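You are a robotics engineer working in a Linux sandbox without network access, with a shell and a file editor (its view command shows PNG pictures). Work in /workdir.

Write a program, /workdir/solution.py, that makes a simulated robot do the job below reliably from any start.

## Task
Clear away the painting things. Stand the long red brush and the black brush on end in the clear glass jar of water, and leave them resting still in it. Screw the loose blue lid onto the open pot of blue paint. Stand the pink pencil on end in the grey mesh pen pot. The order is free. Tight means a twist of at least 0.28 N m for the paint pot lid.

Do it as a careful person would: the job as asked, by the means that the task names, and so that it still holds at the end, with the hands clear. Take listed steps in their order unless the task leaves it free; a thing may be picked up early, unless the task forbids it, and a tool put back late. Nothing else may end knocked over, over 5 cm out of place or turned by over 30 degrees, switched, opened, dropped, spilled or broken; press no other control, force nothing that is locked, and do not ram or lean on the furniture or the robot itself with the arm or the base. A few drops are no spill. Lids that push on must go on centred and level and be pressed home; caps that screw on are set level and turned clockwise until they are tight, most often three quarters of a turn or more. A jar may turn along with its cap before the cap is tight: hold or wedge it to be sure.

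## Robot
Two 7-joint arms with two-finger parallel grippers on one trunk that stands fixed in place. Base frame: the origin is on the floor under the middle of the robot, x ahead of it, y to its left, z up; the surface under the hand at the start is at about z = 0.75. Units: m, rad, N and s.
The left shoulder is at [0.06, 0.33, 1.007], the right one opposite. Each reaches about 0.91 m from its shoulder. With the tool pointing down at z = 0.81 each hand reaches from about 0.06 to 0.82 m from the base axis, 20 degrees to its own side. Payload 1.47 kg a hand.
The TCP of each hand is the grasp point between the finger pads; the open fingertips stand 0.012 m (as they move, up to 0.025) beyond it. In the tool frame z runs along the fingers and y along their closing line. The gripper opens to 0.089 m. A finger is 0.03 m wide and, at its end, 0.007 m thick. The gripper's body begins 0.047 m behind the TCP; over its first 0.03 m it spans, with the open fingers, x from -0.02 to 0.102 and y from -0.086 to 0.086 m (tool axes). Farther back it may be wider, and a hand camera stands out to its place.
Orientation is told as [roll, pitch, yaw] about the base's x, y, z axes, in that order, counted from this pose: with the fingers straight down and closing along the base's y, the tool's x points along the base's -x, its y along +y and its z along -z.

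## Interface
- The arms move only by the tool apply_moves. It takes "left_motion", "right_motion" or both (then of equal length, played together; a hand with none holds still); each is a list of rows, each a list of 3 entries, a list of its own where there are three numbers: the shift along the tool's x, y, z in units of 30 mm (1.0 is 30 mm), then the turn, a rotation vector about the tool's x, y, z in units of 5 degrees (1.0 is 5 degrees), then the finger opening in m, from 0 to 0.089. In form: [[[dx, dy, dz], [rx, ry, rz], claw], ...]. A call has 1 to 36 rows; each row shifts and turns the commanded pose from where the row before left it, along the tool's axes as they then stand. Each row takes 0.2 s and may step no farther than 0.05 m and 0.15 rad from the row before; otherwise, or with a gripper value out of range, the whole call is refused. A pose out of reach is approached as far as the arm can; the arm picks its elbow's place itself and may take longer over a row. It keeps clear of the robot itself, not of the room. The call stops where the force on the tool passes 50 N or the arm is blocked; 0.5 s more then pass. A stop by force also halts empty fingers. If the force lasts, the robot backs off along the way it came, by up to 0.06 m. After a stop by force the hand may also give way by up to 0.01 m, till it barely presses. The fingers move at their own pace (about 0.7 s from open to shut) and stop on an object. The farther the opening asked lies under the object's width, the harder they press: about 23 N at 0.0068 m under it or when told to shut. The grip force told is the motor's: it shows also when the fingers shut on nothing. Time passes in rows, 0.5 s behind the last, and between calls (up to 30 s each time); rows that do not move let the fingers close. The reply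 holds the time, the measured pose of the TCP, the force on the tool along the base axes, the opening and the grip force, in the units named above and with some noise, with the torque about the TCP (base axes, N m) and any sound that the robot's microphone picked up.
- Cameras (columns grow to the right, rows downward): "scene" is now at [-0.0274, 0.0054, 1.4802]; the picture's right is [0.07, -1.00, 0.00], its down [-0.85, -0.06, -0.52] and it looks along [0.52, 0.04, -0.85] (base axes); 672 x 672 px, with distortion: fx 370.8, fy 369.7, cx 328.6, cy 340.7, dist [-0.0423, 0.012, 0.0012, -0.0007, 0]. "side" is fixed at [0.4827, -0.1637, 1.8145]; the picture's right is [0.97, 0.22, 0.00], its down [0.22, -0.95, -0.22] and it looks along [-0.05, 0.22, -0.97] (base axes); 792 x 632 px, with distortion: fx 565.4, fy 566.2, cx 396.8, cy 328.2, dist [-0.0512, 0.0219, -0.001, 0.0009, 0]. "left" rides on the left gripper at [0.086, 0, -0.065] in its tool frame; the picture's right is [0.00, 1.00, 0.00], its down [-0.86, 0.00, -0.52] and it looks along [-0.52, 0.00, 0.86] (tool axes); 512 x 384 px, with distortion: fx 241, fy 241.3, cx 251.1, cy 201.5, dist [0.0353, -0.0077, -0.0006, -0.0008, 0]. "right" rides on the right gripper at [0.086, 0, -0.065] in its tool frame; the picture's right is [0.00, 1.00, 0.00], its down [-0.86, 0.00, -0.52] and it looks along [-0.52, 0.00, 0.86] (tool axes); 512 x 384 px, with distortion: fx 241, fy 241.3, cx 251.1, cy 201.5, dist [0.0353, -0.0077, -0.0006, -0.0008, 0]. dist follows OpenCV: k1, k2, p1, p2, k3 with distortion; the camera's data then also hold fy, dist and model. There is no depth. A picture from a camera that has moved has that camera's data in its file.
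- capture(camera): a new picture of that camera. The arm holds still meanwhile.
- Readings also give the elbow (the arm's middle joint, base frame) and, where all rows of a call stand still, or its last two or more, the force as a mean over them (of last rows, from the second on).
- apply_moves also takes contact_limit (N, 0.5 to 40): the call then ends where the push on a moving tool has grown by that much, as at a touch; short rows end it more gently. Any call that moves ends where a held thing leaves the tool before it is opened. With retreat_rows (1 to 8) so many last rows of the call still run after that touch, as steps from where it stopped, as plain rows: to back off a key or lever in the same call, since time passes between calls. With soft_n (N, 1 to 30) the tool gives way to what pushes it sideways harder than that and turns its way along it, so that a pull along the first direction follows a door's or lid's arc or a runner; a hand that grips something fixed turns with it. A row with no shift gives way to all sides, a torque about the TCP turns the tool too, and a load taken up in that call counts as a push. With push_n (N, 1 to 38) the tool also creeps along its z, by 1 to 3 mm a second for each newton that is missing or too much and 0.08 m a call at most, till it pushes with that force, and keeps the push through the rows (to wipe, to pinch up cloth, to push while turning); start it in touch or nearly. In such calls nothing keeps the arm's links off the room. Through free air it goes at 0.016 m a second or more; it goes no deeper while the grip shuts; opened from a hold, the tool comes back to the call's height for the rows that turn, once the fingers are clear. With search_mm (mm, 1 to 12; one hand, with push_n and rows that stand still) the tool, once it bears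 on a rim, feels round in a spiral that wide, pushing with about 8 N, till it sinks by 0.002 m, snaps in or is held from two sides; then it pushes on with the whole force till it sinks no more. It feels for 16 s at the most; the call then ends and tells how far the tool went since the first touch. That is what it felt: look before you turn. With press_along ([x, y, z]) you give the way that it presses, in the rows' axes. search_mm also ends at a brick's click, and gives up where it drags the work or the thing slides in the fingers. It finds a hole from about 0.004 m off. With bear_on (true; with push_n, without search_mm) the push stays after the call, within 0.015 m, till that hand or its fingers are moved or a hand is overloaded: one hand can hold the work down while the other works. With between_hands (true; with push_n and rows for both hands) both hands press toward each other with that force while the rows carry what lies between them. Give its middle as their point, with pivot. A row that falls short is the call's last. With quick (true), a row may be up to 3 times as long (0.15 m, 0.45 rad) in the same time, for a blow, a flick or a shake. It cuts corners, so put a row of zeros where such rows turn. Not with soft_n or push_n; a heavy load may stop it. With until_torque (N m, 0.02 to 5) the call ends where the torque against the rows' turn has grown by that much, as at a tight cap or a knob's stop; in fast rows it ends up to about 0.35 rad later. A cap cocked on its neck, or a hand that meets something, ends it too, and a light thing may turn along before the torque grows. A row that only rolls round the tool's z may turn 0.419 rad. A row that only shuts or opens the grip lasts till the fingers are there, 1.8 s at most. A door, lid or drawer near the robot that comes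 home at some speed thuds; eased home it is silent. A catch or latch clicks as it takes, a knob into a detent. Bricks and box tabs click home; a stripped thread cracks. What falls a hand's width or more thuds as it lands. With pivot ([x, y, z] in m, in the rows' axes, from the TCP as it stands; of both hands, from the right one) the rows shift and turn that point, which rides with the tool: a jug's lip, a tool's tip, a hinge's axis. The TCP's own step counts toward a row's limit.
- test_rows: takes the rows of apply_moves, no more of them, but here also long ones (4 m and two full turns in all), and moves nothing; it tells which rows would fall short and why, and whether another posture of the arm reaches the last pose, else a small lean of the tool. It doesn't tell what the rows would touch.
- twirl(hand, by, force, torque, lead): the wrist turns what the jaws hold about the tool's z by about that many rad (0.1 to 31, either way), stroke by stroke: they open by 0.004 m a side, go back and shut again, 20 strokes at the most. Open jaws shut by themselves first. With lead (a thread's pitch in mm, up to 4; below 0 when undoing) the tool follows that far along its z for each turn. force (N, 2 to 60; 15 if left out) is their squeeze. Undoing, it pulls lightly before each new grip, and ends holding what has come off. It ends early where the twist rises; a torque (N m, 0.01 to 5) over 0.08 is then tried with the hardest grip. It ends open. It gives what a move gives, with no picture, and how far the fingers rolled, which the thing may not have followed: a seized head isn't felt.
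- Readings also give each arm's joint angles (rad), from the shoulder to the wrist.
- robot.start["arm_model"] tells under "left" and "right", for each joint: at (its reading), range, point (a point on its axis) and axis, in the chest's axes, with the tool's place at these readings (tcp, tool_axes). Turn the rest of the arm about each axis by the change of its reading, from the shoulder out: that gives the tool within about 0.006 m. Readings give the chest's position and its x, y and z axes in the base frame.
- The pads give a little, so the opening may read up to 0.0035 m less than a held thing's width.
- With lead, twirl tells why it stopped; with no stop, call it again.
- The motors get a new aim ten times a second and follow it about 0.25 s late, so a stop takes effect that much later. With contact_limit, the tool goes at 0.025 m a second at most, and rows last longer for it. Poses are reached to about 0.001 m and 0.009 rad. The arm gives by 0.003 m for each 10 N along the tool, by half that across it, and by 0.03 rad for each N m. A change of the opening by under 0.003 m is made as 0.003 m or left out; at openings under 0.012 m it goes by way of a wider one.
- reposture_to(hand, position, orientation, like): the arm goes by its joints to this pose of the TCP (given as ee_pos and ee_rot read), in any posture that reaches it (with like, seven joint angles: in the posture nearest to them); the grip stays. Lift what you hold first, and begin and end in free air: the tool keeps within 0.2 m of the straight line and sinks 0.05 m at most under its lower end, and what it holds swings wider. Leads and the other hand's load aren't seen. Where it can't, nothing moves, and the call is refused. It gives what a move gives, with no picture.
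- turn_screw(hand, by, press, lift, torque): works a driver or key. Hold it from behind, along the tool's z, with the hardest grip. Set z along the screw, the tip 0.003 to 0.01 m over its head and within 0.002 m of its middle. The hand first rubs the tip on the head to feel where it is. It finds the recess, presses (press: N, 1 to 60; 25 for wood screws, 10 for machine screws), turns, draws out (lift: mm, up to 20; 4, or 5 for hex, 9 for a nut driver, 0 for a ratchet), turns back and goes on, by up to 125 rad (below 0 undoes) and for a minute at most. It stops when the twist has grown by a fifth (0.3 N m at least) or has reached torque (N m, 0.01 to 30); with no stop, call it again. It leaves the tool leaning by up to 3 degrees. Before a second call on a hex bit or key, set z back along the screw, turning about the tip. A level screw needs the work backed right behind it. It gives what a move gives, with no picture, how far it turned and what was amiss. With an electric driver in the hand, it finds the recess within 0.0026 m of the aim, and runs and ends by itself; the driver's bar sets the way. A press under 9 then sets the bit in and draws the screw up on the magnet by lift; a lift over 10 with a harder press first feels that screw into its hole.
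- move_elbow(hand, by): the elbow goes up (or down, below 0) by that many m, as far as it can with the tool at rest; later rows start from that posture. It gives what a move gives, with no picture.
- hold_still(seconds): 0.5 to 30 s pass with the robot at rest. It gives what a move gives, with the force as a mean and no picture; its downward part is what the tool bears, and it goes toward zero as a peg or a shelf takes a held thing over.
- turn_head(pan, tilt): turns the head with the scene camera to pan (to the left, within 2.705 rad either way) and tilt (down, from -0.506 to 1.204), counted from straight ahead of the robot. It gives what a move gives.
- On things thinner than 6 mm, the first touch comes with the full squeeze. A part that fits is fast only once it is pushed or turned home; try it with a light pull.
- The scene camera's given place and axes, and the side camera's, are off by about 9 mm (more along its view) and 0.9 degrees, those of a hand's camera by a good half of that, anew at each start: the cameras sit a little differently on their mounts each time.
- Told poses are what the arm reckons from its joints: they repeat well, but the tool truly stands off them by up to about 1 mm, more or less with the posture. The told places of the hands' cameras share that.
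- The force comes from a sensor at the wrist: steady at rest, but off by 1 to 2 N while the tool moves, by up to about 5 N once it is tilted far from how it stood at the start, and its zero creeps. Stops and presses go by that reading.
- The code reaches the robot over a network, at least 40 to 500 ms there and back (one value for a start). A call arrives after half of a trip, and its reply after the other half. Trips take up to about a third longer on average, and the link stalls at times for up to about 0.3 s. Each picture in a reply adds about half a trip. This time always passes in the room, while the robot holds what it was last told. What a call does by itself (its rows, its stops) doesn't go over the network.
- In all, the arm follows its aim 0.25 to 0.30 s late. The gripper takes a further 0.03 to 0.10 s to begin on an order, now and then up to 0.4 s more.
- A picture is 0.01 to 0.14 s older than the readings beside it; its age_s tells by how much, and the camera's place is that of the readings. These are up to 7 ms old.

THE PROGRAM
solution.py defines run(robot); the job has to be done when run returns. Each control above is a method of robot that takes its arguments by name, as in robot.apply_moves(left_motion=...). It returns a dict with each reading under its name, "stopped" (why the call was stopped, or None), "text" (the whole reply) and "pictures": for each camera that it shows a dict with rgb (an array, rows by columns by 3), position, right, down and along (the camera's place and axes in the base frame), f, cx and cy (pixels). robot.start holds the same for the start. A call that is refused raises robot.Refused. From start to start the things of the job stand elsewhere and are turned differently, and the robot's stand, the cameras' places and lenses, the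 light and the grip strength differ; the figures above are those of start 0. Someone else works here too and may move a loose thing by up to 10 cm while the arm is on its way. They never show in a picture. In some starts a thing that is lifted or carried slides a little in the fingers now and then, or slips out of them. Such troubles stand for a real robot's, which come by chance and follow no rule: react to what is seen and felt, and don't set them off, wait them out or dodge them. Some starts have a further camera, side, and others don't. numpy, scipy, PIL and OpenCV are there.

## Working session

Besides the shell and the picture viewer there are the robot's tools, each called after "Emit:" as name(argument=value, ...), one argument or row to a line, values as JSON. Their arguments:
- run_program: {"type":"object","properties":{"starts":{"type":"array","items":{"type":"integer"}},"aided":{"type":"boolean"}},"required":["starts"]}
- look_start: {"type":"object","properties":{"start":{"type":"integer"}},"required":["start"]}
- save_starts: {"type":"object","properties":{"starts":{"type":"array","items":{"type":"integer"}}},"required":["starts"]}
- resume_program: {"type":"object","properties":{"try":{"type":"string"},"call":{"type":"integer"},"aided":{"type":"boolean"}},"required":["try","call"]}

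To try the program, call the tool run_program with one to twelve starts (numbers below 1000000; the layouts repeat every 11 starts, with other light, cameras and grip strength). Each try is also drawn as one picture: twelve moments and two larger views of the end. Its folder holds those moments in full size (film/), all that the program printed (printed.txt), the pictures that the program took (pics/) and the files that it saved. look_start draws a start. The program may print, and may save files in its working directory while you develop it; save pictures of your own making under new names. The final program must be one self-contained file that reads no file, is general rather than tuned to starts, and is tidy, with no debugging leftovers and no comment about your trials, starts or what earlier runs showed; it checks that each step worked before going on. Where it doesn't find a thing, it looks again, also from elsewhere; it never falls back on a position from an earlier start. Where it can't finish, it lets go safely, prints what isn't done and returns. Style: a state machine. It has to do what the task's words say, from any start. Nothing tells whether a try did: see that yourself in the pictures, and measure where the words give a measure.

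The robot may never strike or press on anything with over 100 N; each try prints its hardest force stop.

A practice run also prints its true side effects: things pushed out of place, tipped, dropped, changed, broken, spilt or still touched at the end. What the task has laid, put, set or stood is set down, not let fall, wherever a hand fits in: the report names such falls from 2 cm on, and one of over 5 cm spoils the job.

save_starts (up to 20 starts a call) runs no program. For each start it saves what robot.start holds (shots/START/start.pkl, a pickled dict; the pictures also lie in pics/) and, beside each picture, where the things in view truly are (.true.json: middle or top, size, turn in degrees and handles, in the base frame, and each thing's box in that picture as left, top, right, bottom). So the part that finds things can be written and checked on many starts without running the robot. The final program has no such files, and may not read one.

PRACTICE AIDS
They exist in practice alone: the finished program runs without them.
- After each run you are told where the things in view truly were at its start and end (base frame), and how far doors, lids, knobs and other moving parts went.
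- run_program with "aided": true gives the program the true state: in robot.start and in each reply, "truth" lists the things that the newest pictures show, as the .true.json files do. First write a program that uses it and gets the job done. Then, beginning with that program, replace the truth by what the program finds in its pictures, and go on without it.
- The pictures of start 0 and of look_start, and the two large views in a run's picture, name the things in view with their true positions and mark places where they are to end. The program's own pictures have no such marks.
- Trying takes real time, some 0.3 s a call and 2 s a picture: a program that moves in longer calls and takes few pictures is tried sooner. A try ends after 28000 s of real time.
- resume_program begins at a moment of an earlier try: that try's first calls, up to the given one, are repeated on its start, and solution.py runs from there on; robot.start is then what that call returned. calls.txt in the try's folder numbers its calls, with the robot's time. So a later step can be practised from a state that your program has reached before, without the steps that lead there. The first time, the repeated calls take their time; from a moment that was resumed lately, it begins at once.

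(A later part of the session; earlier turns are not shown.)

```bash
cd /workdir && cat src/60_eyes.py src/70_handling.py src/75_lid.py
```

```text
# ------------------------------------------------------------------------------ looking

SURVEY_SPOTS = ((0.55, 0.28), (0.56, 0.04), (0.56, -0.08), (0.53, -0.33))
MORE_SURVEY_SPOTS = ((0.47, 0.44), (0.66, 0.20), (0.45, 0.10), (0.45, -0.16), (0.66, -0.22), (0.47, -0.48))
CALIBRATION_POSES = (
    (0, 0.000, 0.000, 0.155), (45, 0.055, 0.070, 0.155), (90, 0.000, 0.000, 0.270),
    (135, 0.055, -0.070, 0.155), (180, 0.000, 0.000, 0.155),
)
SAFE_HEIGHT = 0.14


class Eyes:
    """Takes pictures with the hands' cameras and keeps the scene up to date from them."""

    def __init__(self, body, scene, planner):
        self.body, self.scene, self.planner = body, scene, planner
        self.corrections = {}

    def take(self, arm):
        picture = self.body.robot.capture(camera=arm.name)["pictures"][arm.name]
        own = place_balls(hand_balls(round(arm.opening, 3)), *arm.pose)[:-CAMERA_BALLS]
        other = self.body.other(arm)
        others = other.balls()[:None if other.load is None else -len(other.load.balls)]
        return View(picture, self.corrections.get(arm.name, np.zeros(6)), np.vstack([own, others]))

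    def look_down(self, arm, spot, height=0.39):
        self.planner.park(self.body.other(arm))
        routes = [Route(0.02 * lean, [viewpoint(at_height(spot, 0), height, rad(90 - lean), math.pi, roll)], None)
                  for lean in (0, 12, 26) for roll in around(45)]
        self.planner.begin(self.planner.plans(arm, routes), "look down at the table")
        return self.take(arm)

    def look_across(self, arm, vessel, stick, across, keep_off, tried):
        """Takes the camera to a place not yet tried, from where it sees the vessel and the stick over it."""
        kind, xy = ROUNDS[vessel], self.scene.rounds[vessel]
        points = np.vstack([ring(at_height(xy, FACES[vessel].height), kind.radius, 6),
                            stick.point(np.linspace(0.0, 0.095, 6))])
        in_the_way = np.vstack([self.body.other(arm).balls()[:LINK_BALLS + len(hand_balls(0.0))],
                                self.scene.balls((vessel,))])
        routes = []
        for distance, elevation, azimuth, roll in itertools.product((0.26, 0.33, 0.4), (38, 50), around(15), around(90)):
            pose = viewpoint(at_height(xy, kind.height + 0.01), distance, rad(elevation), azimuth, roll)
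            hand = place_balls(hand_balls(WIDE_OPEN), *pose)
            if self.scene.clearance(hand) < 0.03 or gap_between(hand, keep_off) < 0.04:
                continue
            cost = 8 * np.mean(unseen(pose, points, np.vstack([in_the_way, hand[:-CAMERA_BALLS]])))
            cost += 4 * sum(np.linalg.norm(pose.world(CAMERA_PLACE) - place) < 0.12 for place in tried)
            cost += 2.5 * (1.0 - abs(heading(azimuth) @ across)) + 4 * distance + 0.015 * elevation
            routes.append(Route(cost, [pose], None))
        plans = [plan for plan in self.planner.plans(arm, routes, most=120, tries=8)
                 if gap_between(self.planner.arm_balls(arm, plan.postures)[0], keep_off) > 0.04]
        self.planner.begin(plans, f"look at the {vessel}")
        return self.take(arm)

    def calibrate(self, arm):
        """Finds how the camera sits on its mount, from pictures of the lid from several sides."""
        spots = [spot for spot in SURVEY_SPOTS + MORE_SURVEY_SPOTS if spot[1] * arm.side > -0.1]
        for spot in sorted(spots, key=lambda spot: abs(spot[1])):
            lid = find_round(self.look_down(arm, spot), "lid")
            if lid:
                break
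        else:
            raise Setback("the lid is nowhere to be seen")
        target, routes = at_height(lid.place, 0.0), []
        inward = unit(np.cross(UP, (arm.kinematics.shoulder - target) * (1, 1, 0)))
        for lean, first in itertools.product(np.radians([0, 18, 36]), around(15)):
            poses = []
            for turn, *offset in CALIBRATION_POSES:
                R = rotation(lean * inward) @ tool_axes(-UP, heading(first - rad(turn)))
                pose = Pose(target - R @ offset, R)
                lowest = min(z - radius for *_, z, radius in place_balls(hand_balls(WIDE_OPEN), *pose)) - TABLE
                poses.append(pose.backed(max(0.0, SAFE_HEIGHT - lowest) / math.cos(lean)))
            routes.append(Route(2 * lean, poses, None))
        plan = self.planner.begin(self.planner.plans(arm, routes, most=72), "look at the lid")
        views = []
        for pose in plan.route.poses:
            arm.go(pose)
            views.append(self.take(arm))
        correction = fit_mount(views, lid.place)
        if correction is None:
            raise Setback("the pictures of the lid do not agree")
        self.corrections[arm.name] = correction

    def survey(self):
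        """Looks the table over, from more places if a thing is missing, and sets up the scene anew."""
        views, rounds, sticks = [], {}, {}
        for spots in (SURVEY_SPOTS, None, MORE_SURVEY_SPOTS):
            if spots is None:
                spots = [rounds[name] for name in {STICKS[name].vessel for name in STICKS if name not in sticks}
                         if name in rounds]
            views += [self.look_down(self.body.arms["left" if spot[1] > 0 else "right"], spot) for spot in spots]
            rounds = read_rounds(views)
            sticks = {name: seen.place for name in STICKS if (seen := read_stick(views, name, rounds))}
            if len(sticks) == len(STICKS) and len(rounds) + ("closed pot" in rounds) == 4:
                break
        self.scene.rounds, self.scene.sticks = rounds, sticks
        self.scene.clutter = Clutter(views, self.scene)

    def refresh(self, view, needed=None):
        """Follows the loose things in view to where they are now. Returns whether the needed one is seen."""
        found = False
        for name, xy in self.scene.rounds.items():
            seen = find_round(view, name, xy, 0.48 if name == needed else 0.7)
            if seen and (name == needed or np.linalg.norm(seen.place - xy) > 0.01):
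                self.scene.move_round(name, seen.place)
                found |= name == needed
        for name, stick in self.scene.sticks.items():
            seen = not stick.stands and find_lying(view, name, stick, 0.42 if name == needed else 0.62)
            if seen and lies_free(seen.place, self.scene.rounds):
                self.scene.sticks[name] = seen.place
                found |= name == needed
        return found

    def locate(self, view, name):
        if not self.refresh(view, name):
            raise Setback(f"the {name} is not where it was")

# ----------------------------------------------------------------------------- handling

HOVER = 0.125


class Handling:
    """What the work on the lid and the work on the sticks have in common."""

    def __init__(self, body, scene, planner, eyes):
        self.body, self.scene, self.planner, self.eyes = body, scene, planner, eyes

    def reach_for(self, name, routes):
        """Hovers over the thing and looks, anew if it has moved. Returns the arm and its way down."""
        for _ in range(4):
            choice = routes()
            plans = [self.planner.plans(arm, choice) for arm in self.body.arms.values()]
            if not any(plans):
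                return None, None
            plans = min(filter(None, plans), key=lambda found: found[0].cost)
            arm = plans[0].arm
            self.planner.park(self.body.other(arm))
            plan = self.planner.begin(plans, f"reach the {name}")
            self.eyes.locate(self.eyes.take(arm), name)
            for route in routes():
                distance, angle = route.poses[-1].gap(plan.route.poses[-1])
                if route.detail == plan.route.detail and route.cost < math.inf and distance < 0.02 and angle < 0.2:
                    return arm, route
        raise Setback(f"the {name} does not stay in one place")

    def lay_down(self, arm):
        """Lays what the hand holds on a free stretch of the table and goes up again."""
        load = arm.load
        height = (load.balls[:, 2] + load.balls[:, 3]).max()
        spots = [(x, y) for x in np.arange(0.47, 0.68, 0.03) for y in np.arange(-0.42, 0.43, 0.03)]
        routes = []
        for angle in around(30):
            R = tool_axes(-UP, heading(angle))
            places = np.array([at_height(spot, height) for spot in spots])
            thing, hand = place_balls(load.balls, places, R), place_balls(arm.shape(), places, R)
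            gap = self.scene.clearance(hand, ("table",))
            cost = (squeeze(gap, 0.04) + squeeze(self.scene.clearance(thing, ("table",)), 0.08)
                    + 4 * np.linalg.norm(places - arm.pose.p, axis=1) + 0.3 * arm.pose.gap(Pose(places, R))[1])
            free = (gap > 0.015) & (self.scene.clutter_gap(thing) > 0.012) & (thing[..., 0].min(axis=1) > NEAR_EDGE)
            routes += [Route(cost[i], [Pose(places[i] + HOVER * UP, R), Pose(places[i], R)], None)
                       for i in np.flatnonzero(free)]
        hover, down = self.planner.begin(self.planner.plans(arm, routes), f"lay the {load.name} down").route.poses
        self.eyes.refresh(self.eyes.take(arm))
        if self.scene.tightness(arm.shape(), [hover, down], 0.004, 0.004, ("table",)) == math.inf:
            raise Setback("the free place is taken")
        if not arm.feel(down.shifted(-0.03 * UP), step=0.005):
            raise Setback(f"the {load.name} does not meet the table")
        arm.release(arm.opening + 0.014)
        arm.go(hover)
        arm.set_fingers(WIDE_OPEN)

    def let_go(self, arm):
        """As a last resort, lowers what the hand holds where it is and opens only once it is borne."""
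        start = arm.pose
        if arm.feel(Pose(at_height(start.p, 0.0), start.R), step=0.005):
            arm.release(arm.opening + 0.014)
            arm.move(start)

    def withdraw(self, arm):
        """Takes a low hand up to free air, backwards first if that is the freer way."""
        start = arm.pose
        rise = max(0.0, TABLE + 0.22 - start.p[2]) * UP
        if arm.load is None:
            arm.set_fingers(max(arm.claw, arm.opening + 0.012 * arm.holds()))
            ways = [[start.backed(by), start.backed(by).shifted(rise)] for by in (0.0, 0.04, 0.08)]
        else:
            ways = [[start.shifted(rise + 0.04 * UP * (abs(start.R[2, 2]) < 0.9))]]

        def room(way):
            path = subdivide([start] + way, 0.01, 0.1)
            balls = place_balls(arm.shape(), np.array([a.p for a in path]), start.R)
            gaps = np.minimum(self.scene.clearance(balls), gap_between(balls, self.body.other(arm).balls()))
            return np.minimum(gaps - 0.01, 0.0).sum()

        if rise.any():
            arm.move(*max(ways, key=room), step=0.01, contact_limit=10)
        if arm.load is None:
            arm.set_fingers(WIDE_OPEN)


LID = ROUNDS["lid"]
LID_OPENING, LID_SQUEEZE = 0.062, 0.03
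LID_IN_HAND = 0.0115
LID_TOP_ON_RIM = 0.062
LID_TOP_SEATED = 0.057
LID_TOP_SCREWED = 0.054
MOST_TURN = rad(450)
TIGHT_AIM = 0.45
TIGHT_ENOUGH = 0.38
Stroke = namedtuple("Stroke", "heading first last")


class LidWork(Handling):
    """Puts the lid on the paint pot and screws it tight."""

    def _grip_lid(self, name, ways):
        """Grips the lid from above. Each of the ways begins with a pose over it and the grasp."""
        def routes():
            return [Route(self.scene.tightness(hand_balls(LID_OPENING), way, 0.003, 0.02, ("table", name)), way, k)
                    for k, way in enumerate(ways())]

        arm, route = self.reach_for(name, routes)
        if arm is None:
            raise Setback(f"no hand gets at the {name}")
        hover, grasp = route.poses[:2]
        arm.set_fingers(LID_OPENING)
        arm.go(hover, grasp.shifted(0.022 * UP))
        arm.go(grasp, step=0.005, contact_limit=4)
        if abs(arm.set_fingers(LID_SQUEEZE) - 2 * LID.radius) > 0.003:
            raise Setback("the fingers did not close on the lid")
        return arm, route.poses

    def take(self):
        def ways():
            for angle in around(15):
                grasp = Pose(at_height(self.scene.rounds["lid"], LID.height + LID_IN_HAND), tool_axes(-UP, heading(angle)))
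                yield [grasp.shifted(0.1 * UP), grasp]

        arm, (hover, _) = self._grip_lid("lid", ways)
        self._note_lid(arm, arm.pose.local(at_height(self.scene.rounds.pop("lid"), LID.height)))
        arm.go(hover)
        return arm

    @staticmethod
    def _note_lid(arm, top):
        arm.load = Load("lid", top, np.column_stack([ring(top + (0, 0, 0.006), 0.018, 12), np.full(12, 0.006)]))

    def _see_held_lid(self, arm, view, face, most_tilt):
        """The middle of the lid's top in the base frame, if the lid still lies well in the fingers."""
        disc = fit_lid(view, arm.pose.world(arm.load.place), face) if arm.holds() else None
        if disc is None:
            raise Setback("the lid is no longer in the hand")
        top = arm.pose.local(disc.centre)
        self._note_lid(arm, top)
        if disc.tilt > most_tilt or abs(top[0]) > 0.008 or abs(top[2] - LID_IN_HAND) > 0.006:
            raise Setback("the lid has slid in the fingers")
        return disc.centre

    def seat(self, arm):
        """Sets the lid level onto the pot's neck. Returns how far the wrist may turn from there."""
        route, nudge, misses = self._plan_over_pot(arm), np.zeros(3), 0
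        for _ in range(10):
            hover, view = route.poses[0], self.eyes.take(arm)
            top = self._see_held_lid(arm, view, LID_IN_FINGERS, rad(4))
            self.eyes.locate(view, "open pot")
            over_rim = at_height(self.scene.rounds["open pot"], LID_TOP_ON_RIM + 0.005)
            if np.linalg.norm((over_rim - top)[:2]) > 0.015:
                route = self._plan_over_pot(arm)
                continue
            arm.settle(Pose(arm.pose.p + over_rim + nudge - top, hover.R))
            bearing = arm.touch_down(0.018, force=3.0)
            if bearing is not None:
                if self._is_seated(arm):
                    return route.detail
                # A lid that is off centre bears on the rim with the side to which it has to go.
                nudge += 0.0011 * unit((bearing - arm.pose.R @ arm.load.place) * (1, 1, 0))
                misses += 1
                if misses > 3:
                    arm.move(arm.aim, arm.aim, arm.aim, push_n=8, search_mm=4)
                    if self._is_seated(arm):
                        return route.detail
            arm.go(Pose(at_height(arm.pose.p, hover.p[2] - TABLE), hover.R))
        raise Setback("the lid does not go onto the pot")

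    def _plan_over_pot(self, arm):
        """Goes over the pot, turned so that the wrist has room for a long turn of the lid."""
        place, routes = at_height(self.scene.rounds["open pot"], LID_TOP_SCREWED + LID_IN_HAND), []
        for angle, turn in itertools.product(around(10), np.radians([200, 100, 40])):
            seated = Pose(place, tool_axes(-UP, heading(angle)))
            way = [seated.shifted(0.085 * UP)] + [seated.turned(-part * UP, place) for part in np.linspace(0, turn, 5)]
            cost = self.scene.tightness(hand_balls(LID_OPENING), way, 0.003, 0.015, ("open pot",))
            routes.append(Route(cost - turn, way, turn))
        return self.planner.begin(self.planner.plans(arm, routes), "get the lid over the pot").route

    def _is_seated(self, arm):
        height = self._see_held_lid(arm, self.eyes.take(arm), LID_IN_FINGERS_ON_POT, rad(8))[2] - TABLE
        return LID_TOP_SCREWED - 0.002 < height < (LID_TOP_ON_RIM + LID_TOP_SEATED) / 2

    def start_thread(self, arm, turn):
        """Turns the lid most of the way down, pressing so that the table holds the pot back."""
        axis, start = arm.pose.world(arm.load.place), arm.aim
        turning = [start.turned(-part * UP, axis) for part in np.linspace(0, turn, 26)]
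        arm.move(*[start] * 4, *turning, turn=0.15, push_n=12)
        self.scene.rounds.pop("open pot")
        self.scene.rounds["closed pot"] = arm.pose.world(arm.load.place)[:2]
        arm.release(LID_OPENING)
        arm.go(arm.aim.shifted(0.06 * UP))
        arm.set_fingers(WIDE_OPEN)
        self._check_lid(arm, LID_TOP_SEATED + 0.002)

    def _check_lid(self, arm, highest):
        """Makes sure that the lid sits level on the pot and no higher than it should."""
        top = at_height(self.scene.rounds["closed pot"], LID_TOP_SCREWED)
        disc = fit_lid(self.eyes.take(arm), top, FACES["closed pot"])
        if disc is None or disc.tilt > rad(5) or not LID_TOP_SCREWED - 0.003 < disc.centre[2] - TABLE < highest:
            raise Setback("the lid does not sit right on the pot")
        self.scene.rounds["closed pot"] = disc.centre[:2]

    def _holding_route(self, pot, angle):
        """The hand that holds the pot comes in low along the heading, its camera on top."""
        u, pitch = heading(angle), rad(25)
        low, past = 0.003 + FINGER_HALF_WIDTH * math.cos(pitch), 0.010 - FINGER_HALF_WIDTH * math.sin(pitch)
        hold = Pose(at_height(pot, low) + past * u, tool_axes(math.cos(pitch) * u - math.sin(pitch) * UP, UP))
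        hold = hold.backed(fingertip(0.052))
        before = hold.shifted(0.03 * UP - 0.06 * u)
        way = [before.shifted(0.12 * UP), before, hold]
        return Route(self.scene.tightness(hand_balls(0.07), way, 0.004, 0.02, ("table", "closed pot")), way, angle)

    def _turning_route(self, pot, stroke):
        """The hand that turns the lid leans away from the other one and swings round the pot's axis."""
        u, lean, axis = heading(stroke.heading), rad(22), at_height(pot, 0.044)
        grip = Pose(axis, tool_axes(-math.sin(lean) * u - math.cos(lean) * UP, u)).backed(fingertip(0.047))
        first, last = grip.turned(stroke.first * UP, axis), grip.turned(stroke.last * UP, axis)
        way = [first.backed(0.1).shifted(0.04 * u), first.backed(0.03), first, last, last.backed(0.09)]
        cost = self.scene.tightness(hand_balls(LID_OPENING), way, 0.004, 0.02, ("closed pot",))
        return Route(cost - 2 * (stroke.first - stroke.last), way, stroke)

    def _tightening_plans(self, pot):
        """Pairs of plans, for the holding arm and the turning arm, the best first."""
        holding = [self._holding_route(pot, angle) for angle in around(10)]
        turning = [self._turning_route(pot, Stroke(route.detail, rad(first), rad(last)))
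                   for route in holding if route.cost < math.inf for first, last in ((17, -17), (17, -1), (1, -17))]
        pairs = []
        for holder in self.body.arms.values():
            turner = self.body.other(holder)
            holds = {plan.route.detail: plan for plan in self.planner.plans(holder, holding, tries=24)}
            wanted = [route for route in turning if route.detail.heading in holds]
            for turn in self.planner.plans(turner, wanted, most=120, tries=20):
                hold = holds[turn.route.detail.heading]
                links = self.planner.arm_balls(turner, turn.postures)[:, :LINK_BALLS].reshape(-1, 4)
                gap = gap_between(self.planner.arm_balls(holder, hold.postures), links).min()
                if gap > 0.03:
                    pairs.append((hold.cost + turn.cost + squeeze(gap, 0.08), hold, turn))
        return [pair[1:] for pair in sorted(pairs, key=lambda pair: pair[0])]

    def roomy_place(self):
        """The nearest place to which the pot can go straight and where both hands get at it."""
        pot, kind = self.scene.rounds["closed pot"], ROUNDS["closed pot"]
        for distance in (0.03, 0.06, 0.09, 0.12):
            found = []
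            for angle in around(30):
                place = pot + distance * heading(angle)[:2]
                path = np.array(ball_chain(at_height(pot, 0.02), at_height(place, 0.02), kind.radius, 8))
                if self.scene.clearance(path, ("table", "closed pot")) > 0.008 and self.scene.clutter_gap(path[-1:]) > 0:
                    found += [(hold.cost + turn.cost, angle) for hold, turn in self._tightening_plans(place)[:1]]
            if found:
                return pot + distance * heading(min(found)[1])[:2]
        raise Setback("there is no room for two hands at the paint pot")

    def move_pot(self, place):
        """Takes the closed pot by its lid and moves it, barely off the table, to the place."""
        def ways():
            for angle in around(15):
                start, end = (Pose(at_height(xy, LID_TOP_SCREWED + LID_IN_HAND), tool_axes(-UP, heading(angle)))
                              for xy in (self.scene.rounds["closed pot"], place))
                yield [start.shifted(0.07 * UP), start, end, end.shifted(0.06 * UP)]

        arm, (_, _, end, away) = self._grip_lid("closed pot", ways)
        arm.go(arm.aim.shifted(0.004 * UP), end.shifted(0.004 * UP), step=0.006)
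        arm.feel(end.shifted(-0.01 * UP))
        self.scene.rounds["closed pot"] = place
        arm.release(LID_OPENING)
        arm.go(away)
        arm.set_fingers(WIDE_OPEN)
        self._check_lid(arm, LID_TOP_SEATED + 0.002)

    def tighten(self):
        """Holds the pot with one hand and turns the lid with the other. Returns the twist, or None without room."""
        planned = self.scene.rounds["closed pot"]
        for hold, turn in self._tightening_plans(planned)[:5]:
            holder, turner = hold.arm, turn.arm
            self.planner.park(holder)
            if (self.planner.travel(turn) and turner.reaches(*turn.route.poses[1:])
                    and self.planner.travel(hold) and holder.reaches(*hold.route.poses[1:])):
                break
        else:
            return None
        turner.set_fingers(LID_OPENING)
        holder.set_fingers(0.07)
        self.eyes.locate(self.eyes.take(turner), "closed pot")
        pot = self.scene.rounds["closed pot"]
        holding, turning = self._holding_route(pot, hold.route.detail), self._turning_route(pot, turn.route.detail)
        if np.linalg.norm(pot - planned) > 0.015 or holding.cost + turning.cost == math.inf:
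            raise Setback("the paint pot has been moved")
        holder.go(*holding.poses[:2])
        holder.go(holding.poses[2], step=0.01, contact_limit=4)
        if abs(holder.set_fingers(0.035) - 0.051) > 0.004:
            raise Setback("the fingers did not close on the paint pot")
        self.eyes.locate(self.eyes.take(turner), "closed pot")
        twist = self._turn_till_tight(holder, turner, self._turning_route(self.scene.rounds["closed pot"], turning.detail))
        turner.go(turner.aim.backed(0.09))
        holder.set_fingers(0.07)
        holder.go(*holding.poses[1::-1])
        for arm in (holder, turner):
            arm.set_fingers(WIDE_OPEN)
        self._check_lid(turner, LID_TOP_SCREWED + 0.002)
        return twist

    def _turn_till_tight(self, holder, turner, route):
        near, first = route.poses[1:3]
        axis, stroke = at_height(self.scene.rounds["closed pot"], 0.0), route.detail.first - route.detail.last

        def twist_now():
            return (turner.wrench_about(axis) - holder.wrench_about(axis))[1, 2] / 2

        turner.go(near)
        for _ in range(int(MOST_TURN / stroke)):
            turner.go(first, step=0.01, contact_limit=6)
            unloaded = twist_now()
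            if abs(turner.set_fingers(LID_SQUEEZE) - 2 * LID.radius) > 0.003:
                raise Setback("the fingers did not close on the lid")
            turned = twist = most = 0.0
            while turned < stroke and twist < TIGHT_AIM:
                turned = min(stroke, turned + rad(6 if twist < 0.2 else 3))
                turner.go(first.turned(-turned * UP, axis))
                twist = twist_now() - unloaded
                most = max(most, twist)
            turner.set_fingers(LID_OPENING)
            if most > TIGHT_ENOUGH:
                return most
            turner.go(turner.aim.backed(0.015), first.backed(0.015))
        raise Setback("the lid turns on and on without getting tight")
```

```bash
cd /workdir && cat src/80_sticks.py src/90_machine.py; cat build.sh; cat exp/trace.py
```

```text
STICK_OPENING = 0.02
Stance = namedtuple("Stance", "azimuth aside roll")


class StickWork(Handling):
    """Picks the pencil and the brushes off the table and stands them in their vessels."""
    flipped = False

    def _grasp_routes(self, name, grips, either_way):
        stick, routes = self.scene.sticks[name], []
        for (rank, grip), flipped in itertools.product(enumerate(grips), (False, True)[:1 + either_way]):
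            way = stick.reversed() if flipped else stick
            grasp = Pose(at_height(way.point(grip), fingertip(STICK_OPENING)), tool_axes(-UP, way.direction))
            poses = [grasp.shifted(0.15 * UP + 0.02 * way.direction), grasp.shifted(0.11 * UP), grasp]
            cost = self.scene.tightness(hand_balls(STICK_OPENING), poses, 0.003, 0.015, ("table", name))
            routes.append(Route(cost + 0.2 * rank, poses, (grip, flipped)))
        return routes

    def take(self, name):
        """Picks the stick up by its handle. Returns the arm, or None if no hand gets at the handle."""
        return self._pick(name, lambda: self._grasp_routes(name, STICKS[name].grips, STICKS[name].either_end))

    def shift(self, name):
        """Moves the stick, held wherever there is room, to where its handle can be taken."""
        length = STICKS[name].length
        grips = sorted(np.arange(0.02, length - 0.015, 0.015), key=lambda grip: abs(grip - length / 2))
        arm = self._pick(name, lambda: self._grasp_routes(name, grips, True))
        if arm is None:
            raise Setback(f"no hand gets at the {name}")
        self.lay_down(arm)

    def _pick(self, name, routes):
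        arm, route = self.reach_for(name, routes)
        if arm is None:
            return None
        _, above, grasp = route.poses
        arm.set_fingers(STICK_OPENING)
        arm.go(above, grasp.shifted(0.014 * UP))
        if arm.touch_down(0.02) is None or arm.pose.p[2] > grasp.p[2] + 0.003:
            raise Setback(f"the fingers do not reach the table beside the {name}")
        if not 0.004 < arm.set_fingers(0.0) < 2 * STICKS[name].radius + 0.003:
            raise Setback(f"the fingers did not close on the {name}")
        stick, self.flipped = self.scene.sticks.pop(name), route.detail[1]
        stick = stick.reversed() if self.flipped else stick
        self._note_stick(arm, name, Stick(*(arm.pose.local(stick) * (1, 0, 1))))
        arm.go(above)
        return arm

    @staticmethod
    def _note_stick(arm, name, held):
        arm.load = Load(name, held, held.balls(STICKS[name].radius))

    @staticmethod
    def _check_held(arm):
        if not arm.holds():
            raise Setback(f"the {arm.load.name} has slipped out of the fingers")

    def _standing_route(self, arm, stance):
        """Foot first through the vessel's mouth, down to a lean against the rim, and away."""
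        held, kind = arm.load.place, STICKS[arm.load.name]
        vessel, xy = ROUNDS[kind.vessel], self.scene.rounds[kind.vessel]
        u, side = heading(stance.azimuth), stance.aside * heading(stance.azimuth + math.pi / 2)
        reach = math.sqrt((vessel.bore - kind.radius - 0.004) ** 2 - stance.aside ** 2)
        foot = at_height(xy, vessel.floor + 0.002) + side - 0.45 * reach * u
        lean = unit(at_height(xy, vessel.height) + side + reach * u - foot)
        R = rotation(stance.roll * lean) @ tool_axes(np.cross(lean, np.cross(u, lean)), lean)
        R = R @ tool_axes(np.cross(held.direction, (0, 1, 0)), held.direction).T
        feet = [at_height(xy, vessel.height + 0.025) + side, at_height(xy, vessel.height - 0.015) + side, foot]
        inward = [Pose(place - R @ held.foot, R) for place in feet]
        outward = [inward[-1].backed(0.045), inward[-1].backed(0.055).shifted(0.09 * UP)]
        cost = abs(stance.roll) + 25 * abs(stance.aside)
        cost += self.scene.tightness(arm.load.balls, inward, 0.002, 0.009, ("table", kind.vessel))
        if cost < math.inf:
            cost += self.scene.tightness(hand_balls(0.024), inward + outward, 0.004, 0.025)
        return Route(cost, inward + outward, stance)

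    def stand(self, arm):
        """Stands the held stick in its vessel while the other hand's camera watches."""
        name, watcher = arm.load.name, self.body.other(arm)
        vessel = STICKS[name].vessel
        stances = [Stance(*values) for values in itertools.product(
            around(20), (0.0, -0.008, 0.008, -0.014, 0.014), np.radians([0, -25, 25, -50, 50]))]
        tried = []
        for _ in range(5):
            self.planner.park(watcher)
            routes = [self._standing_route(arm, stance) for stance in stances]
            plan = self.planner.begin(self.planner.plans(arm, routes, most=150, tries=8), f"the {vessel}")
            keep_off = self.planner.arm_balls(arm, plan.postures).reshape(-1, 4)
            stick = Stick(*arm.pose.world(arm.load.place))
            view = self.eyes.look_across(watcher, vessel, stick, arm.pose.R[:, 1], keep_off, tried)
            tried.append(view.camera.p)
            route = self._line_up(arm, plan.route, view)
            if route and self._insert(arm, route):
                break
        else:
            raise Setback(f"the {name} does not go into the {vessel}")
        self.scene.sticks[name] = Stick(*arm.pose.world(arm.load.place))
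        arm.release(0.024)
        arm.go(route.poses[3], step=0.015)
        arm.go(route.poses[4])
        arm.set_fingers(WIDE_OPEN)

    def _line_up(self, arm, planned, view):
        """Corrects the route till the picture shows the foot over the mouth. None if it needs a new plan."""
        name = arm.load.name
        for _ in range(3):
            self._check_held(arm)
            seen = find_held(view, name, arm.pose, arm.load.place, self.flipped)
            if seen:
                self._note_stick(arm, name, seen.place)
            if not self.eyes.refresh(view, STICKS[name].vessel) or not seen:
                return None
            route = self._standing_route(arm, planned.detail)
            distance, angle = route.poses[0].gap(planned.poses[0])
            if route.cost == math.inf or distance > 0.025 or angle > 0.2 or not arm.reaches(*route.poses):
                return None
            correction = np.linalg.norm(route.poses[0].world(seen.place.foot) - arm.pose.world(seen.place.foot))
            arm.go(route.poses[0])
            if correction < 0.008:
                return route
            view = self.eyes.take(self.body.other(arm))
        return None

    def _insert(self, arm, route):
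        """Lowers the stick till its foot stands. Takes it out again if it is not in the vessel."""
        over, mouth, down = route.poses[:3]
        vessel = STICKS[arm.load.name].vessel
        planned = self.scene.rounds[vessel]
        touched = arm.feel(mouth, down.shifted(0.008 * UP), step=0.005) or arm.feel(down.shifted(-0.014 * UP))
        self._check_held(arm)
        seen = find_round(self.eyes.take(self.body.other(arm)), vessel, planned, 0.4)
        if touched and arm.pose.p[2] < down.p[2] + 0.012 and seen and np.linalg.norm(seen.place - planned) < 0.008:
            return True
        arm.go(*[pose for pose in (mouth, over) if pose.p[2] > arm.pose.p[2]], step=0.015)
        return False

    def check(self, name):
        """Makes sure, with both hands' cameras, that the stick stands in its vessel and has come to rest."""
        vessel, before = STICKS[name].vessel, None
        for _ in range(6):
            self.body.rest(1.5)
            views = [self.eyes.take(arm) for arm in self.body.arms.values()]
            seen = find_standing(views, name, self.scene.rounds[vessel])
            if seen is None:
                break
            self.scene.sticks[name] = seen.place
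            if before and standing_match(views, name, before.foot[None], before.direction[None]) > 0.85 * seen.score:
                return
            before = seen.place
        raise Setback(f"the {name} is not seen to rest in the {vessel}")

# ------------------------------------------------------------------------ state machine

JOBS = {
    "lid": "screw the lid tight onto the paint pot",
    "pencil": "stand the pencil in the pen pot",
    "black brush": "stand the black brush in the jar",
    "red brush": "stand the red brush in the jar",
}
MOST_ATTEMPTS = 6
MOST_SETBACKS = 24
State = enum.Enum("State", "CALIBRATE SURVEY CHOOSE TAKE_LID SEAT_LID START_THREAD TIGHTEN SHIFT_POT RETURN_POT "
                           "TAKE_STICK SHIFT_STICK STAND_STICK CHECK_STICK RECOVER FINISH LET_GO DONE")
LAST_RESORT = {State.FINISH: State.LET_GO, State.LET_GO: State.DONE}


class ClearAway:
    """The job as a state machine. Each state is a method that returns the next state."""

    def __init__(self, robot):
        self.robot, self.body, self.scene = robot, Body(robot), Scene()
        self.planner = Planner(self.body, self.scene)
        self.eyes = Eyes(self.body, self.scene, self.planner)
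        parts = self.body, self.scene, self.planner, self.eyes
        self.lid, self.sticks = LidWork(*parts), StickWork(*parts)
        self.done, self.attempts, self.setbacks = set(), Counter(), 0
        self.job = self.arm = self.pot_home = self.free_turn = None
        self.just_surveyed = False

    def run(self):
        state = State.CALIBRATE
        while state is not State.DONE:
            try:
                state = getattr(self, state.name.lower())()
            except (Setback, self.robot.Refused) as trouble:
                print(f"{state.name}: {trouble}")
                self.setbacks += 1
                state = LAST_RESORT.get(state, State.RECOVER if self.setbacks < MOST_SETBACKS else State.FINISH)
        for job, words in JOBS.items():
            print("done:" if job in self.done else "NOT DONE:", words)

    def calibrate(self):
        for arm in self.body.arms.values():
            if arm.name not in self.eyes.corrections and self.attempts[arm.name] < 3:
                self.attempts[arm.name] += 1
                self.eyes.calibrate(arm)
        return State.SURVEY

    def survey(self):
        self.eyes.survey()
        for name in STICKS:
            standing = name in self.scene.sticks and self.scene.sticks[name].stands
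            (self.done.add if standing else self.done.discard)(name)
        if "closed pot" not in self.scene.rounds:
            self.done.discard("lid")
        self.just_surveyed = True
        return State.CHOOSE

    def choose(self):
        rounds, sticks = self.scene.rounds, self.scene.sticks
        left = [job for job in JOBS if job not in self.done and self.attempts[job] < MOST_ATTEMPTS]
        just_surveyed, self.just_surveyed = self.just_surveyed, False
        if "lid" not in left and "closed pot" in rounds and self.pot_home is not None and self.attempts["pot"] < 3:
            return State.RETURN_POT
        if not left:
            return State.FINISH if just_surveyed else State.SURVEY
        self.job = min(left, key=lambda job: self.attempts[job] // 3)
        self.attempts[self.job] += 1
        if self.job == "lid" and "closed pot" in rounds:
            return State.TIGHTEN
        if self.job == "lid" and "lid" in rounds and "open pot" in rounds:
            return State.TAKE_LID
        if self.job in sticks and STICKS[self.job].vessel in rounds:
            return State.TAKE_STICK
        raise Setback(f"did not find what it takes to {JOBS[self.job]}")

    def take_lid(self):
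        self.arm = self.lid.take()
        return State.SEAT_LID

    def seat_lid(self):
        self.free_turn = self.lid.seat(self.arm)
        return State.START_THREAD

    def start_thread(self):
        self.lid.start_thread(self.arm, self.free_turn)
        return State.TIGHTEN

    def tighten(self):
        twist = self.lid.tighten()
        if twist is None:
            return State.SHIFT_POT
        print(f"the lid is tight at a twist of {twist:.2f} N m")
        self.done.add("lid")
        return State.CHOOSE

    def shift_pot(self):
        if self.pot_home is None:
            self.pot_home = self.scene.rounds["closed pot"]
        self.lid.move_pot(self.lid.roomy_place())
        return State.CHOOSE

    def return_pot(self):
        self.attempts["pot"] += 1
        self.lid.move_pot(self.pot_home)
        self.pot_home = None
        return State.CHOOSE

    def take_stick(self):
        self.arm = self.sticks.take(self.job)
        return State.STAND_STICK if self.arm else State.SHIFT_STICK

    def shift_stick(self):
        self.sticks.shift(self.job)
        return State.SURVEY

    def stand_stick(self):
        self.sticks.stand(self.arm)
        return State.CHECK_STICK

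    def check_stick(self):
        self.sticks.check(self.job)
        self.done.add(self.job)
        return State.CHOOSE

    def recover(self):
        """Gets both hands up and empty, so that the table can be looked over afresh."""
        arms = sorted(self.body.arms.values(), key=lambda arm: -arm.pose.p[2])
        for arm in arms:
            arm.aim = arm.pose
            if not arm.holds():
                arm.load = None
            self.sticks.withdraw(arm)
        for arm in arms:
            if arm.load:
                self.planner.park(self.body.other(arm))
                self.sticks.lay_down(arm)
        return State.CALIBRATE

    def finish(self):
        self.recover()
        for arm in self.body.arms.values():
            self.planner.park(arm)
        self.body.rest(2.0)
        return State.DONE

    def let_go(self):
        for arm in self.body.arms.values():
            if arm.load and arm.holds():
                self.sticks.let_go(arm)
        return State.DONE


def run(robot):
    ClearAway(robot).run()
#!/bin/bash
# ./build.sh [exp modules...]
f="src/*.py"; for e in "$@"; do f="$f exp/$e.py"; done
cat $f > solution.py
python3 -m py_compile solution.py && wc -l solution.py

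# ---- dev: logging and saving of views
import pickle, time, builtins, traceback
np.set_printoptions(precision=4, suppress=True, linewidth=160)
NAMES={'art brush':'red brush','paste brush':'black brush','coloured pencil':'pencil','rinsing jar':'jar','pen pot':'pen pot','paint pot':'pot','paint pot lid':'lid'}
LOG=open('log.txt','w'); DEV={'n':0,'state':'','body':None}
def log(*a): print('%6.1f'%DEV['body'].readings['time'],*a,file=LOG,flush=True)
def truths(rep):
    return {NAMES[t['name']]:t for t in rep.get('truth',[]) if t['name'] in NAMES and not (t['name']=='coloured pencil' and t['centre'][0]>0.85)}
class Tap:
    def __init__(s,r): s.r=r; s.last=None; s.calls=0
    def __getattr__(s,k):
        v=getattr(s.r,k)
        if k in('start','Refused'): return v
        def f(**kw):
            s.calls+=1
            try: rep=v(**kw)
            except s.r.Refused as e: log('   refused',k,str(e)[:200]); raise
            if k=='capture': s.last=rep
            if rep.get('stopped') and 'as much as was asked' not in rep['stopped']: log('   stopped',k,s.calls,rep['stopped'][:160])
            if k=='test_rows' and 'fall short' in rep['text']: log('   short',rep['text'][:200])
            for l in rep.get('text','').split('\n'):
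                if 'sound' in l.lower() or 'heard' in l.lower(): log('   sound',s.calls,l[:160])
            return rep
        return f
_vi=View.__init__
def vinit(self,picture,correction,robot_balls): _vi(self,picture,correction,robot_balls); self.robot_balls=robot_balls
View.__init__=vinit
_take=Eyes.take
def take(self,arm):
    v=_take(self,arm); rep=self.body.robot.last; v.truth=truths(rep); v.n=DEV['n']; DEV['n']+=1
    caller=traceback.extract_stack(limit=2)[0].name
    d=dict(picture=rep['pictures'][arm.name],truth=v.truth,all=rep.get('truth'),hand=arm.name,state=DEV['state'],caller=caller,balls=v.robot_balls,correction=self.corrections.get(arm.name),
        arms={a.name:dict(p=a.pose.p,R=a.pose.R,opening=a.opening,load=a.load and (a.load.name,np.array(a.load.place))) for a in self.body.arms.values()},
        rounds=dict(self.scene.rounds),sticks={k:np.array(s) for k,s in self.scene.sticks.items()},job=DEV.get('job'))
    pickle.dump(d,open('v%03d.pkl'%v.n,'wb')); log('   view',v.n,arm.name,caller,'call',self.body.robot.calls)
    return v
Eyes.take=take
def wrap_state(name):
    f=getattr(ClearAway,name)
    def g(self):
        DEV['state']=name; DEV['job']=self.job; log(name.upper(),self.job,'call',self.robot.calls,'cpu %.0f'%time.process_time())
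        try: return f(self)
        except Exception as e: log('!!',repr(e)); raise
    setattr(ClearAway,name,g)
for s in State:
    if s.name!='DONE': wrap_state(s.name.lower())
_begin=Planner.begin
def begin(self,plans,what):
    try: p=_begin(self,plans,what)
    except Setback:
        log('   noplan',what,len(plans),[round(float(self.room(q.arm,q.postures[:1])[0]),3) for q in plans[:6]],plans and self.room(plans[0].arm,plans[0].arm.posture[None])); raise
    if not what.startswith(('park','look down')): log('   plan',what,p.arm.name,'n',len(plans),'rank',[id(q) for q in plans].index(id(p)),'cost %.2f route %.2f'%(p.cost,p.route.cost),np.array(p.route.detail) if p.route.detail is not None else '')
    return p
Planner.begin=begin
def mm(x): return np.round(1e3*np.asarray(x),1)
def wrap(name,tell):
    f=globals()[name]
    def g(*a,**k):
        r=f(*a,**k); t=tell(r,*a,**k)
        if t: log('      ',name,t)
        return r
    globals()[name]=g
def t_lid(r,view,guess,face):
    t=view.truth.get('lid'); p=view.truth.get('pot')
    return 'none' if r is None else 'z %.1f tilt %.1f from guess %s'%(1e3*(r.centre[2]-TABLE),np.degrees(r.tilt),mm(r.centre-guess))+(' err %s lid-pot true %s'%(mm(r.centre-t['centre']-0.006*UP),mm(np.subtract(t['centre'],p['centre'])[:2])) if t and p else '')
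wrap('fit_lid',t_lid)
def t_held(r,view,name,tool,guess,flipped):
    t=view.truth.get(name)
    return 'none' if r is None else '%.2f foot-guess %s'%(r.score,mm(r.place.foot-guess.foot))+(' err %s'%mm(r.place.middle-tool.local(t['centre'])) if t else '')
wrap('find_held',t_held)
def t_stand(r,views,name,xy):
    if DEV['state']!='check_stick': return
    t=views[0].truth.get(name) or views[-1].truth.get(name)
    return 'none' if r is None else '%.2f %s'%(r.score,[round(float(standing_match([v],name,r.place.foot[None],r.place.direction[None])[0]),2) for v in views])+(' err %s'%mm(r.place.middle-t['centre']) if t else '')
wrap('find_standing',t_stand)
wrap('fit_mount',lambda r,*a: 'none' if r is None else '%s %s'%(mm(r[:3]),np.round(np.degrees(r[3:]),2)))
def tell(sc): return ' '.join('%s %s'%(n,np.round(x,3)) for n,x in sc.rounds.items())+' | '+' '.join('%s %s%s'%(n,np.round(s.middle[:2],3),'UP' if s.stands else '') for n,s in sc.sticks.items())
_survey=Eyes.survey
def survey(self): _survey(self); log('   scene',tell(self.scene))
Eyes.survey=survey
_refresh=Eyes.refresh
def refresh(self,view,needed=None):
    a=dict(self.scene.rounds); b=dict(self.scene.sticks); r=_refresh(self,view,needed)
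    o=['%s %s'%(n,mm(x-a[n])) for n,x in self.scene.rounds.items() if n==needed or np.linalg.norm(x-a[n])>.008]+['%s %s'%(n,mm(s.foot-b[n].foot)) for n,s in self.scene.sticks.items() if n==needed or np.linalg.norm(s.foot-b[n].foot)>.012]
    log('       refresh',needed,r,*o); return r
Eyes.refresh=refresh
_td=Arm.touch_down
def td(self,depth,force=1.5):
    c=self.robot.calls; z=self.pose.p[2]; r=_td(self,depth,force); log('       touch','sank',mm(z-self.pose.p[2]),'calls',self.robot.calls-c,'F',self.read('contact_force'),'at',None if r is None else mm(r)[:2]); return r
Arm.touch_down=td
def run(robot):
    m=ClearAway(Tap(robot)); DEV['body']=m.body; DEV['m']=m; m.run(); log('END cpu %.0f'%time.process_time())
```

```bash
cd /workdir && for s in 23 24 26 27 28 29 30 31 32 33; do echo "== $s"; awk '/SEAT_LID/,/START_THREAD/' runs/016_start$s/log.txt | grep -E 'touch|fit_lid' | cut -c1-170; done
```

```text
== 23
  77.6        fit_lid z 140.0 tilt 1.1 from guess [0.4 0.4 0.7] err [ 0.4 -0.4  1. ] lid-pot true [1. 2.]
  90.3        touch sank 4.5 calls 5 F [-0.8  0.3  4.1] at [-22.5  15. ]
  90.3        fit_lid z 62.7 tilt 0.4 from guess [-0.2  0.2  0.1] err [ 0.  -0.3  0.7] lid-pot true [1. 1.]
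  92.2        fit_lid z 139.8 tilt 1.1 from guess [ 0.3  0.1 -0.2] err [0.1 0.3 0.8] lid-pot true [1. 1.]
 104.7        touch sank 4.8 calls 5 F [-0.3  0.4  4.2] at [-25. -10.]
 104.7        fit_lid z 62.3 tilt 0.0 from guess [-0.7 -0.4 -0. ] err [-0.9  0.1  0.3] lid-pot true [1. 1.]
 106.6        fit_lid z 140.1 tilt 1.1 from guess [0.6 0.4 0.6] err [0.4 0.2 1.1] lid-pot true [1. 1.]
 116.2        touch sank 4.5 calls 5 F [-0.5  0.2  4.2] at [9.8 0. ]
 116.2        fit_lid z 62.6 tilt 0.2 from guess [-0.6 -0.  -0.4] err [-0.  -0.1  0.6] lid-pot true [-2.  2.]
 118.0        fit_lid z 140.8 tilt 0.9 from guess [ 1.4 -0.3  1.4] err [0.5 0.2 0.8] lid-pot true [-2.  2.]
 130.4        touch sank 3.9 calls 5 F [-0.2  0.   4.3] at [20. -5.]
 130.4        fit_lid z 62.3 tilt 0.1 from guess [-1.5 -0.3 -1.6] err [-0.7 -0.4  0.3] lid-pot true [-1.  2.]
 139.5        fit_lid z 56.7 tilt 0.6 from guess [-0.2  0.2  0.3] err [-0.6  0.1 -0.3] lid-pot true [0. 0.]
== 24
  72.2        fit_lid z 139.4 tilt 0.7 from guess [-0.4  0.   0.4] err [-1.2 -0.7  0.4] lid-pot true [1. 0.]
  82.1        touch sank 9.4 calls 3 F [-0.3  0.2  3.2] at [  0.  -21.9]
  82.1        fit_lid z 57.7 tilt 0.6 from guess [0.3 0.3 0.7] err [-0.1 -0.4  0.7] lid-pot true [0. 0.]
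== 26
  73.4        fit_lid z 139.5 tilt 1.5 from guess [ 1.2 -1.8  1.3] err [ 1.8 -1.3  1.5] lid-pot true [ 1. -1.]
  87.6        touch sank 7.7 calls 5 F [-0.9 -0.3  4.5] at [-7.1  4.8]
  87.6        fit_lid z 57.5 tilt 0.4 from guess [-0.7  0.  -0.3] err [ 1.3 -1.1  1.5] lid-pot true [0. 0.]
== 27
  72.4        fit_lid z 139.9 tilt 1.2 from guess [0.4 0.2 0.4] err [ 0.2 -0.8  0.9] lid-pot true [-1.  0.]
  85.0        touch sank 9.6 calls 5 F [-1.3  0.9  4.6] at [-12.8  10.6]
  85.0        fit_lid z 57.2 tilt 0.8 from guess [-0.6 -0.3  0.2] err [-0.2 -0.7  1.2] lid-pot true [0. 0.]
== 28
  80.8        fit_lid z 139.6 tilt 0.6 from guess [-0.4  1.2  0.1] err [-0.5  0.2  0.6] lid-pot true [0. 0.]
  95.1        touch sank 10.0 calls 5 F [-1.4  1.3  4.2] at [-6.8  6.8]
  95.1        fit_lid z 57.9 tilt 0.4 from guess [ 0.7 -0.6  1.3] err [0.6 0.9 1.9] lid-pot true [0. 0.]
== 29
  82.8        fit_lid z 139.1 tilt 3.3 from guess [2.4 0.3 0.6] err [1.5 0.3 0.1] lid-pot true [2. 1.]
  96.5        touch sank 10.2 calls 5 F [0.  1.1 4.8] at [3.8 1.9]
  96.5        fit_lid z 57.3 tilt 1.4 from guess [-0.4 -0.   0.3] err [0.5 0.  0.3] lid-pot true [0. 0.]
== 30
  82.9        fit_lid z 139.6 tilt 1.1 from guess [-0.  -0.8  0.3] err [-0.  -0.9  0.6] lid-pot true [ 0. -1.]
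  97.7        touch sank 10.3 calls 5 F [-1.3  1.6  4.8] at [-20.  -8.]
  97.7        fit_lid z 55.4 tilt 0.5 from guess [-2.8 -0.8 -1.3] err [-2.7 -0.7 -0.6] lid-pot true [0. 0.]
== 31
  66.6        fit_lid z 140.1 tilt 0.6 from guess [0.9 1.  1.5] err [0.2 1.5 1.1] lid-pot true [0. 0.]
  78.2        touch sank 9.8 calls 5 F [-1.3  1.6  4.7] at [-16.  -2.]
  78.2        fit_lid z 56.8 tilt 0.3 from guess [-1.3 -0.3 -0.4] err [-1.1  1.3  0.8] lid-pot true [0. 0.]
== 32
  92.2        fit_lid z 139.2 tilt 0.8 from guess [0.6 0.1 0.6] err [ 0.2 -0.4  0.2] lid-pot true [1. 0.]
 105.2        touch sank 10.8 calls 5 F [1.3 0.3 3.6] at [-2.9 11.4]
 105.2        fit_lid z 56.7 tilt 0.4 from guess [-0.5 -0.6 -0.3] err [-1.  -0.5 -0.3] lid-pot true [0. 0.]
== 33
  87.3        fit_lid z 139.7 tilt 0.7 from guess [0.8 0.1 0.5] err [1.1 0.3 0.7] lid-pot true [ 1. -1.]
 104.6        touch sank 10.8 calls 5 F [0.2 1.  4.2] at [-16.7  -2.4]
 104.6        fit_lid z 57.1 tilt 0.6 from guess [-0.5 -0.3 -0.1] err [1.  0.7 1.1] lid-pot true [0. 0.]
```

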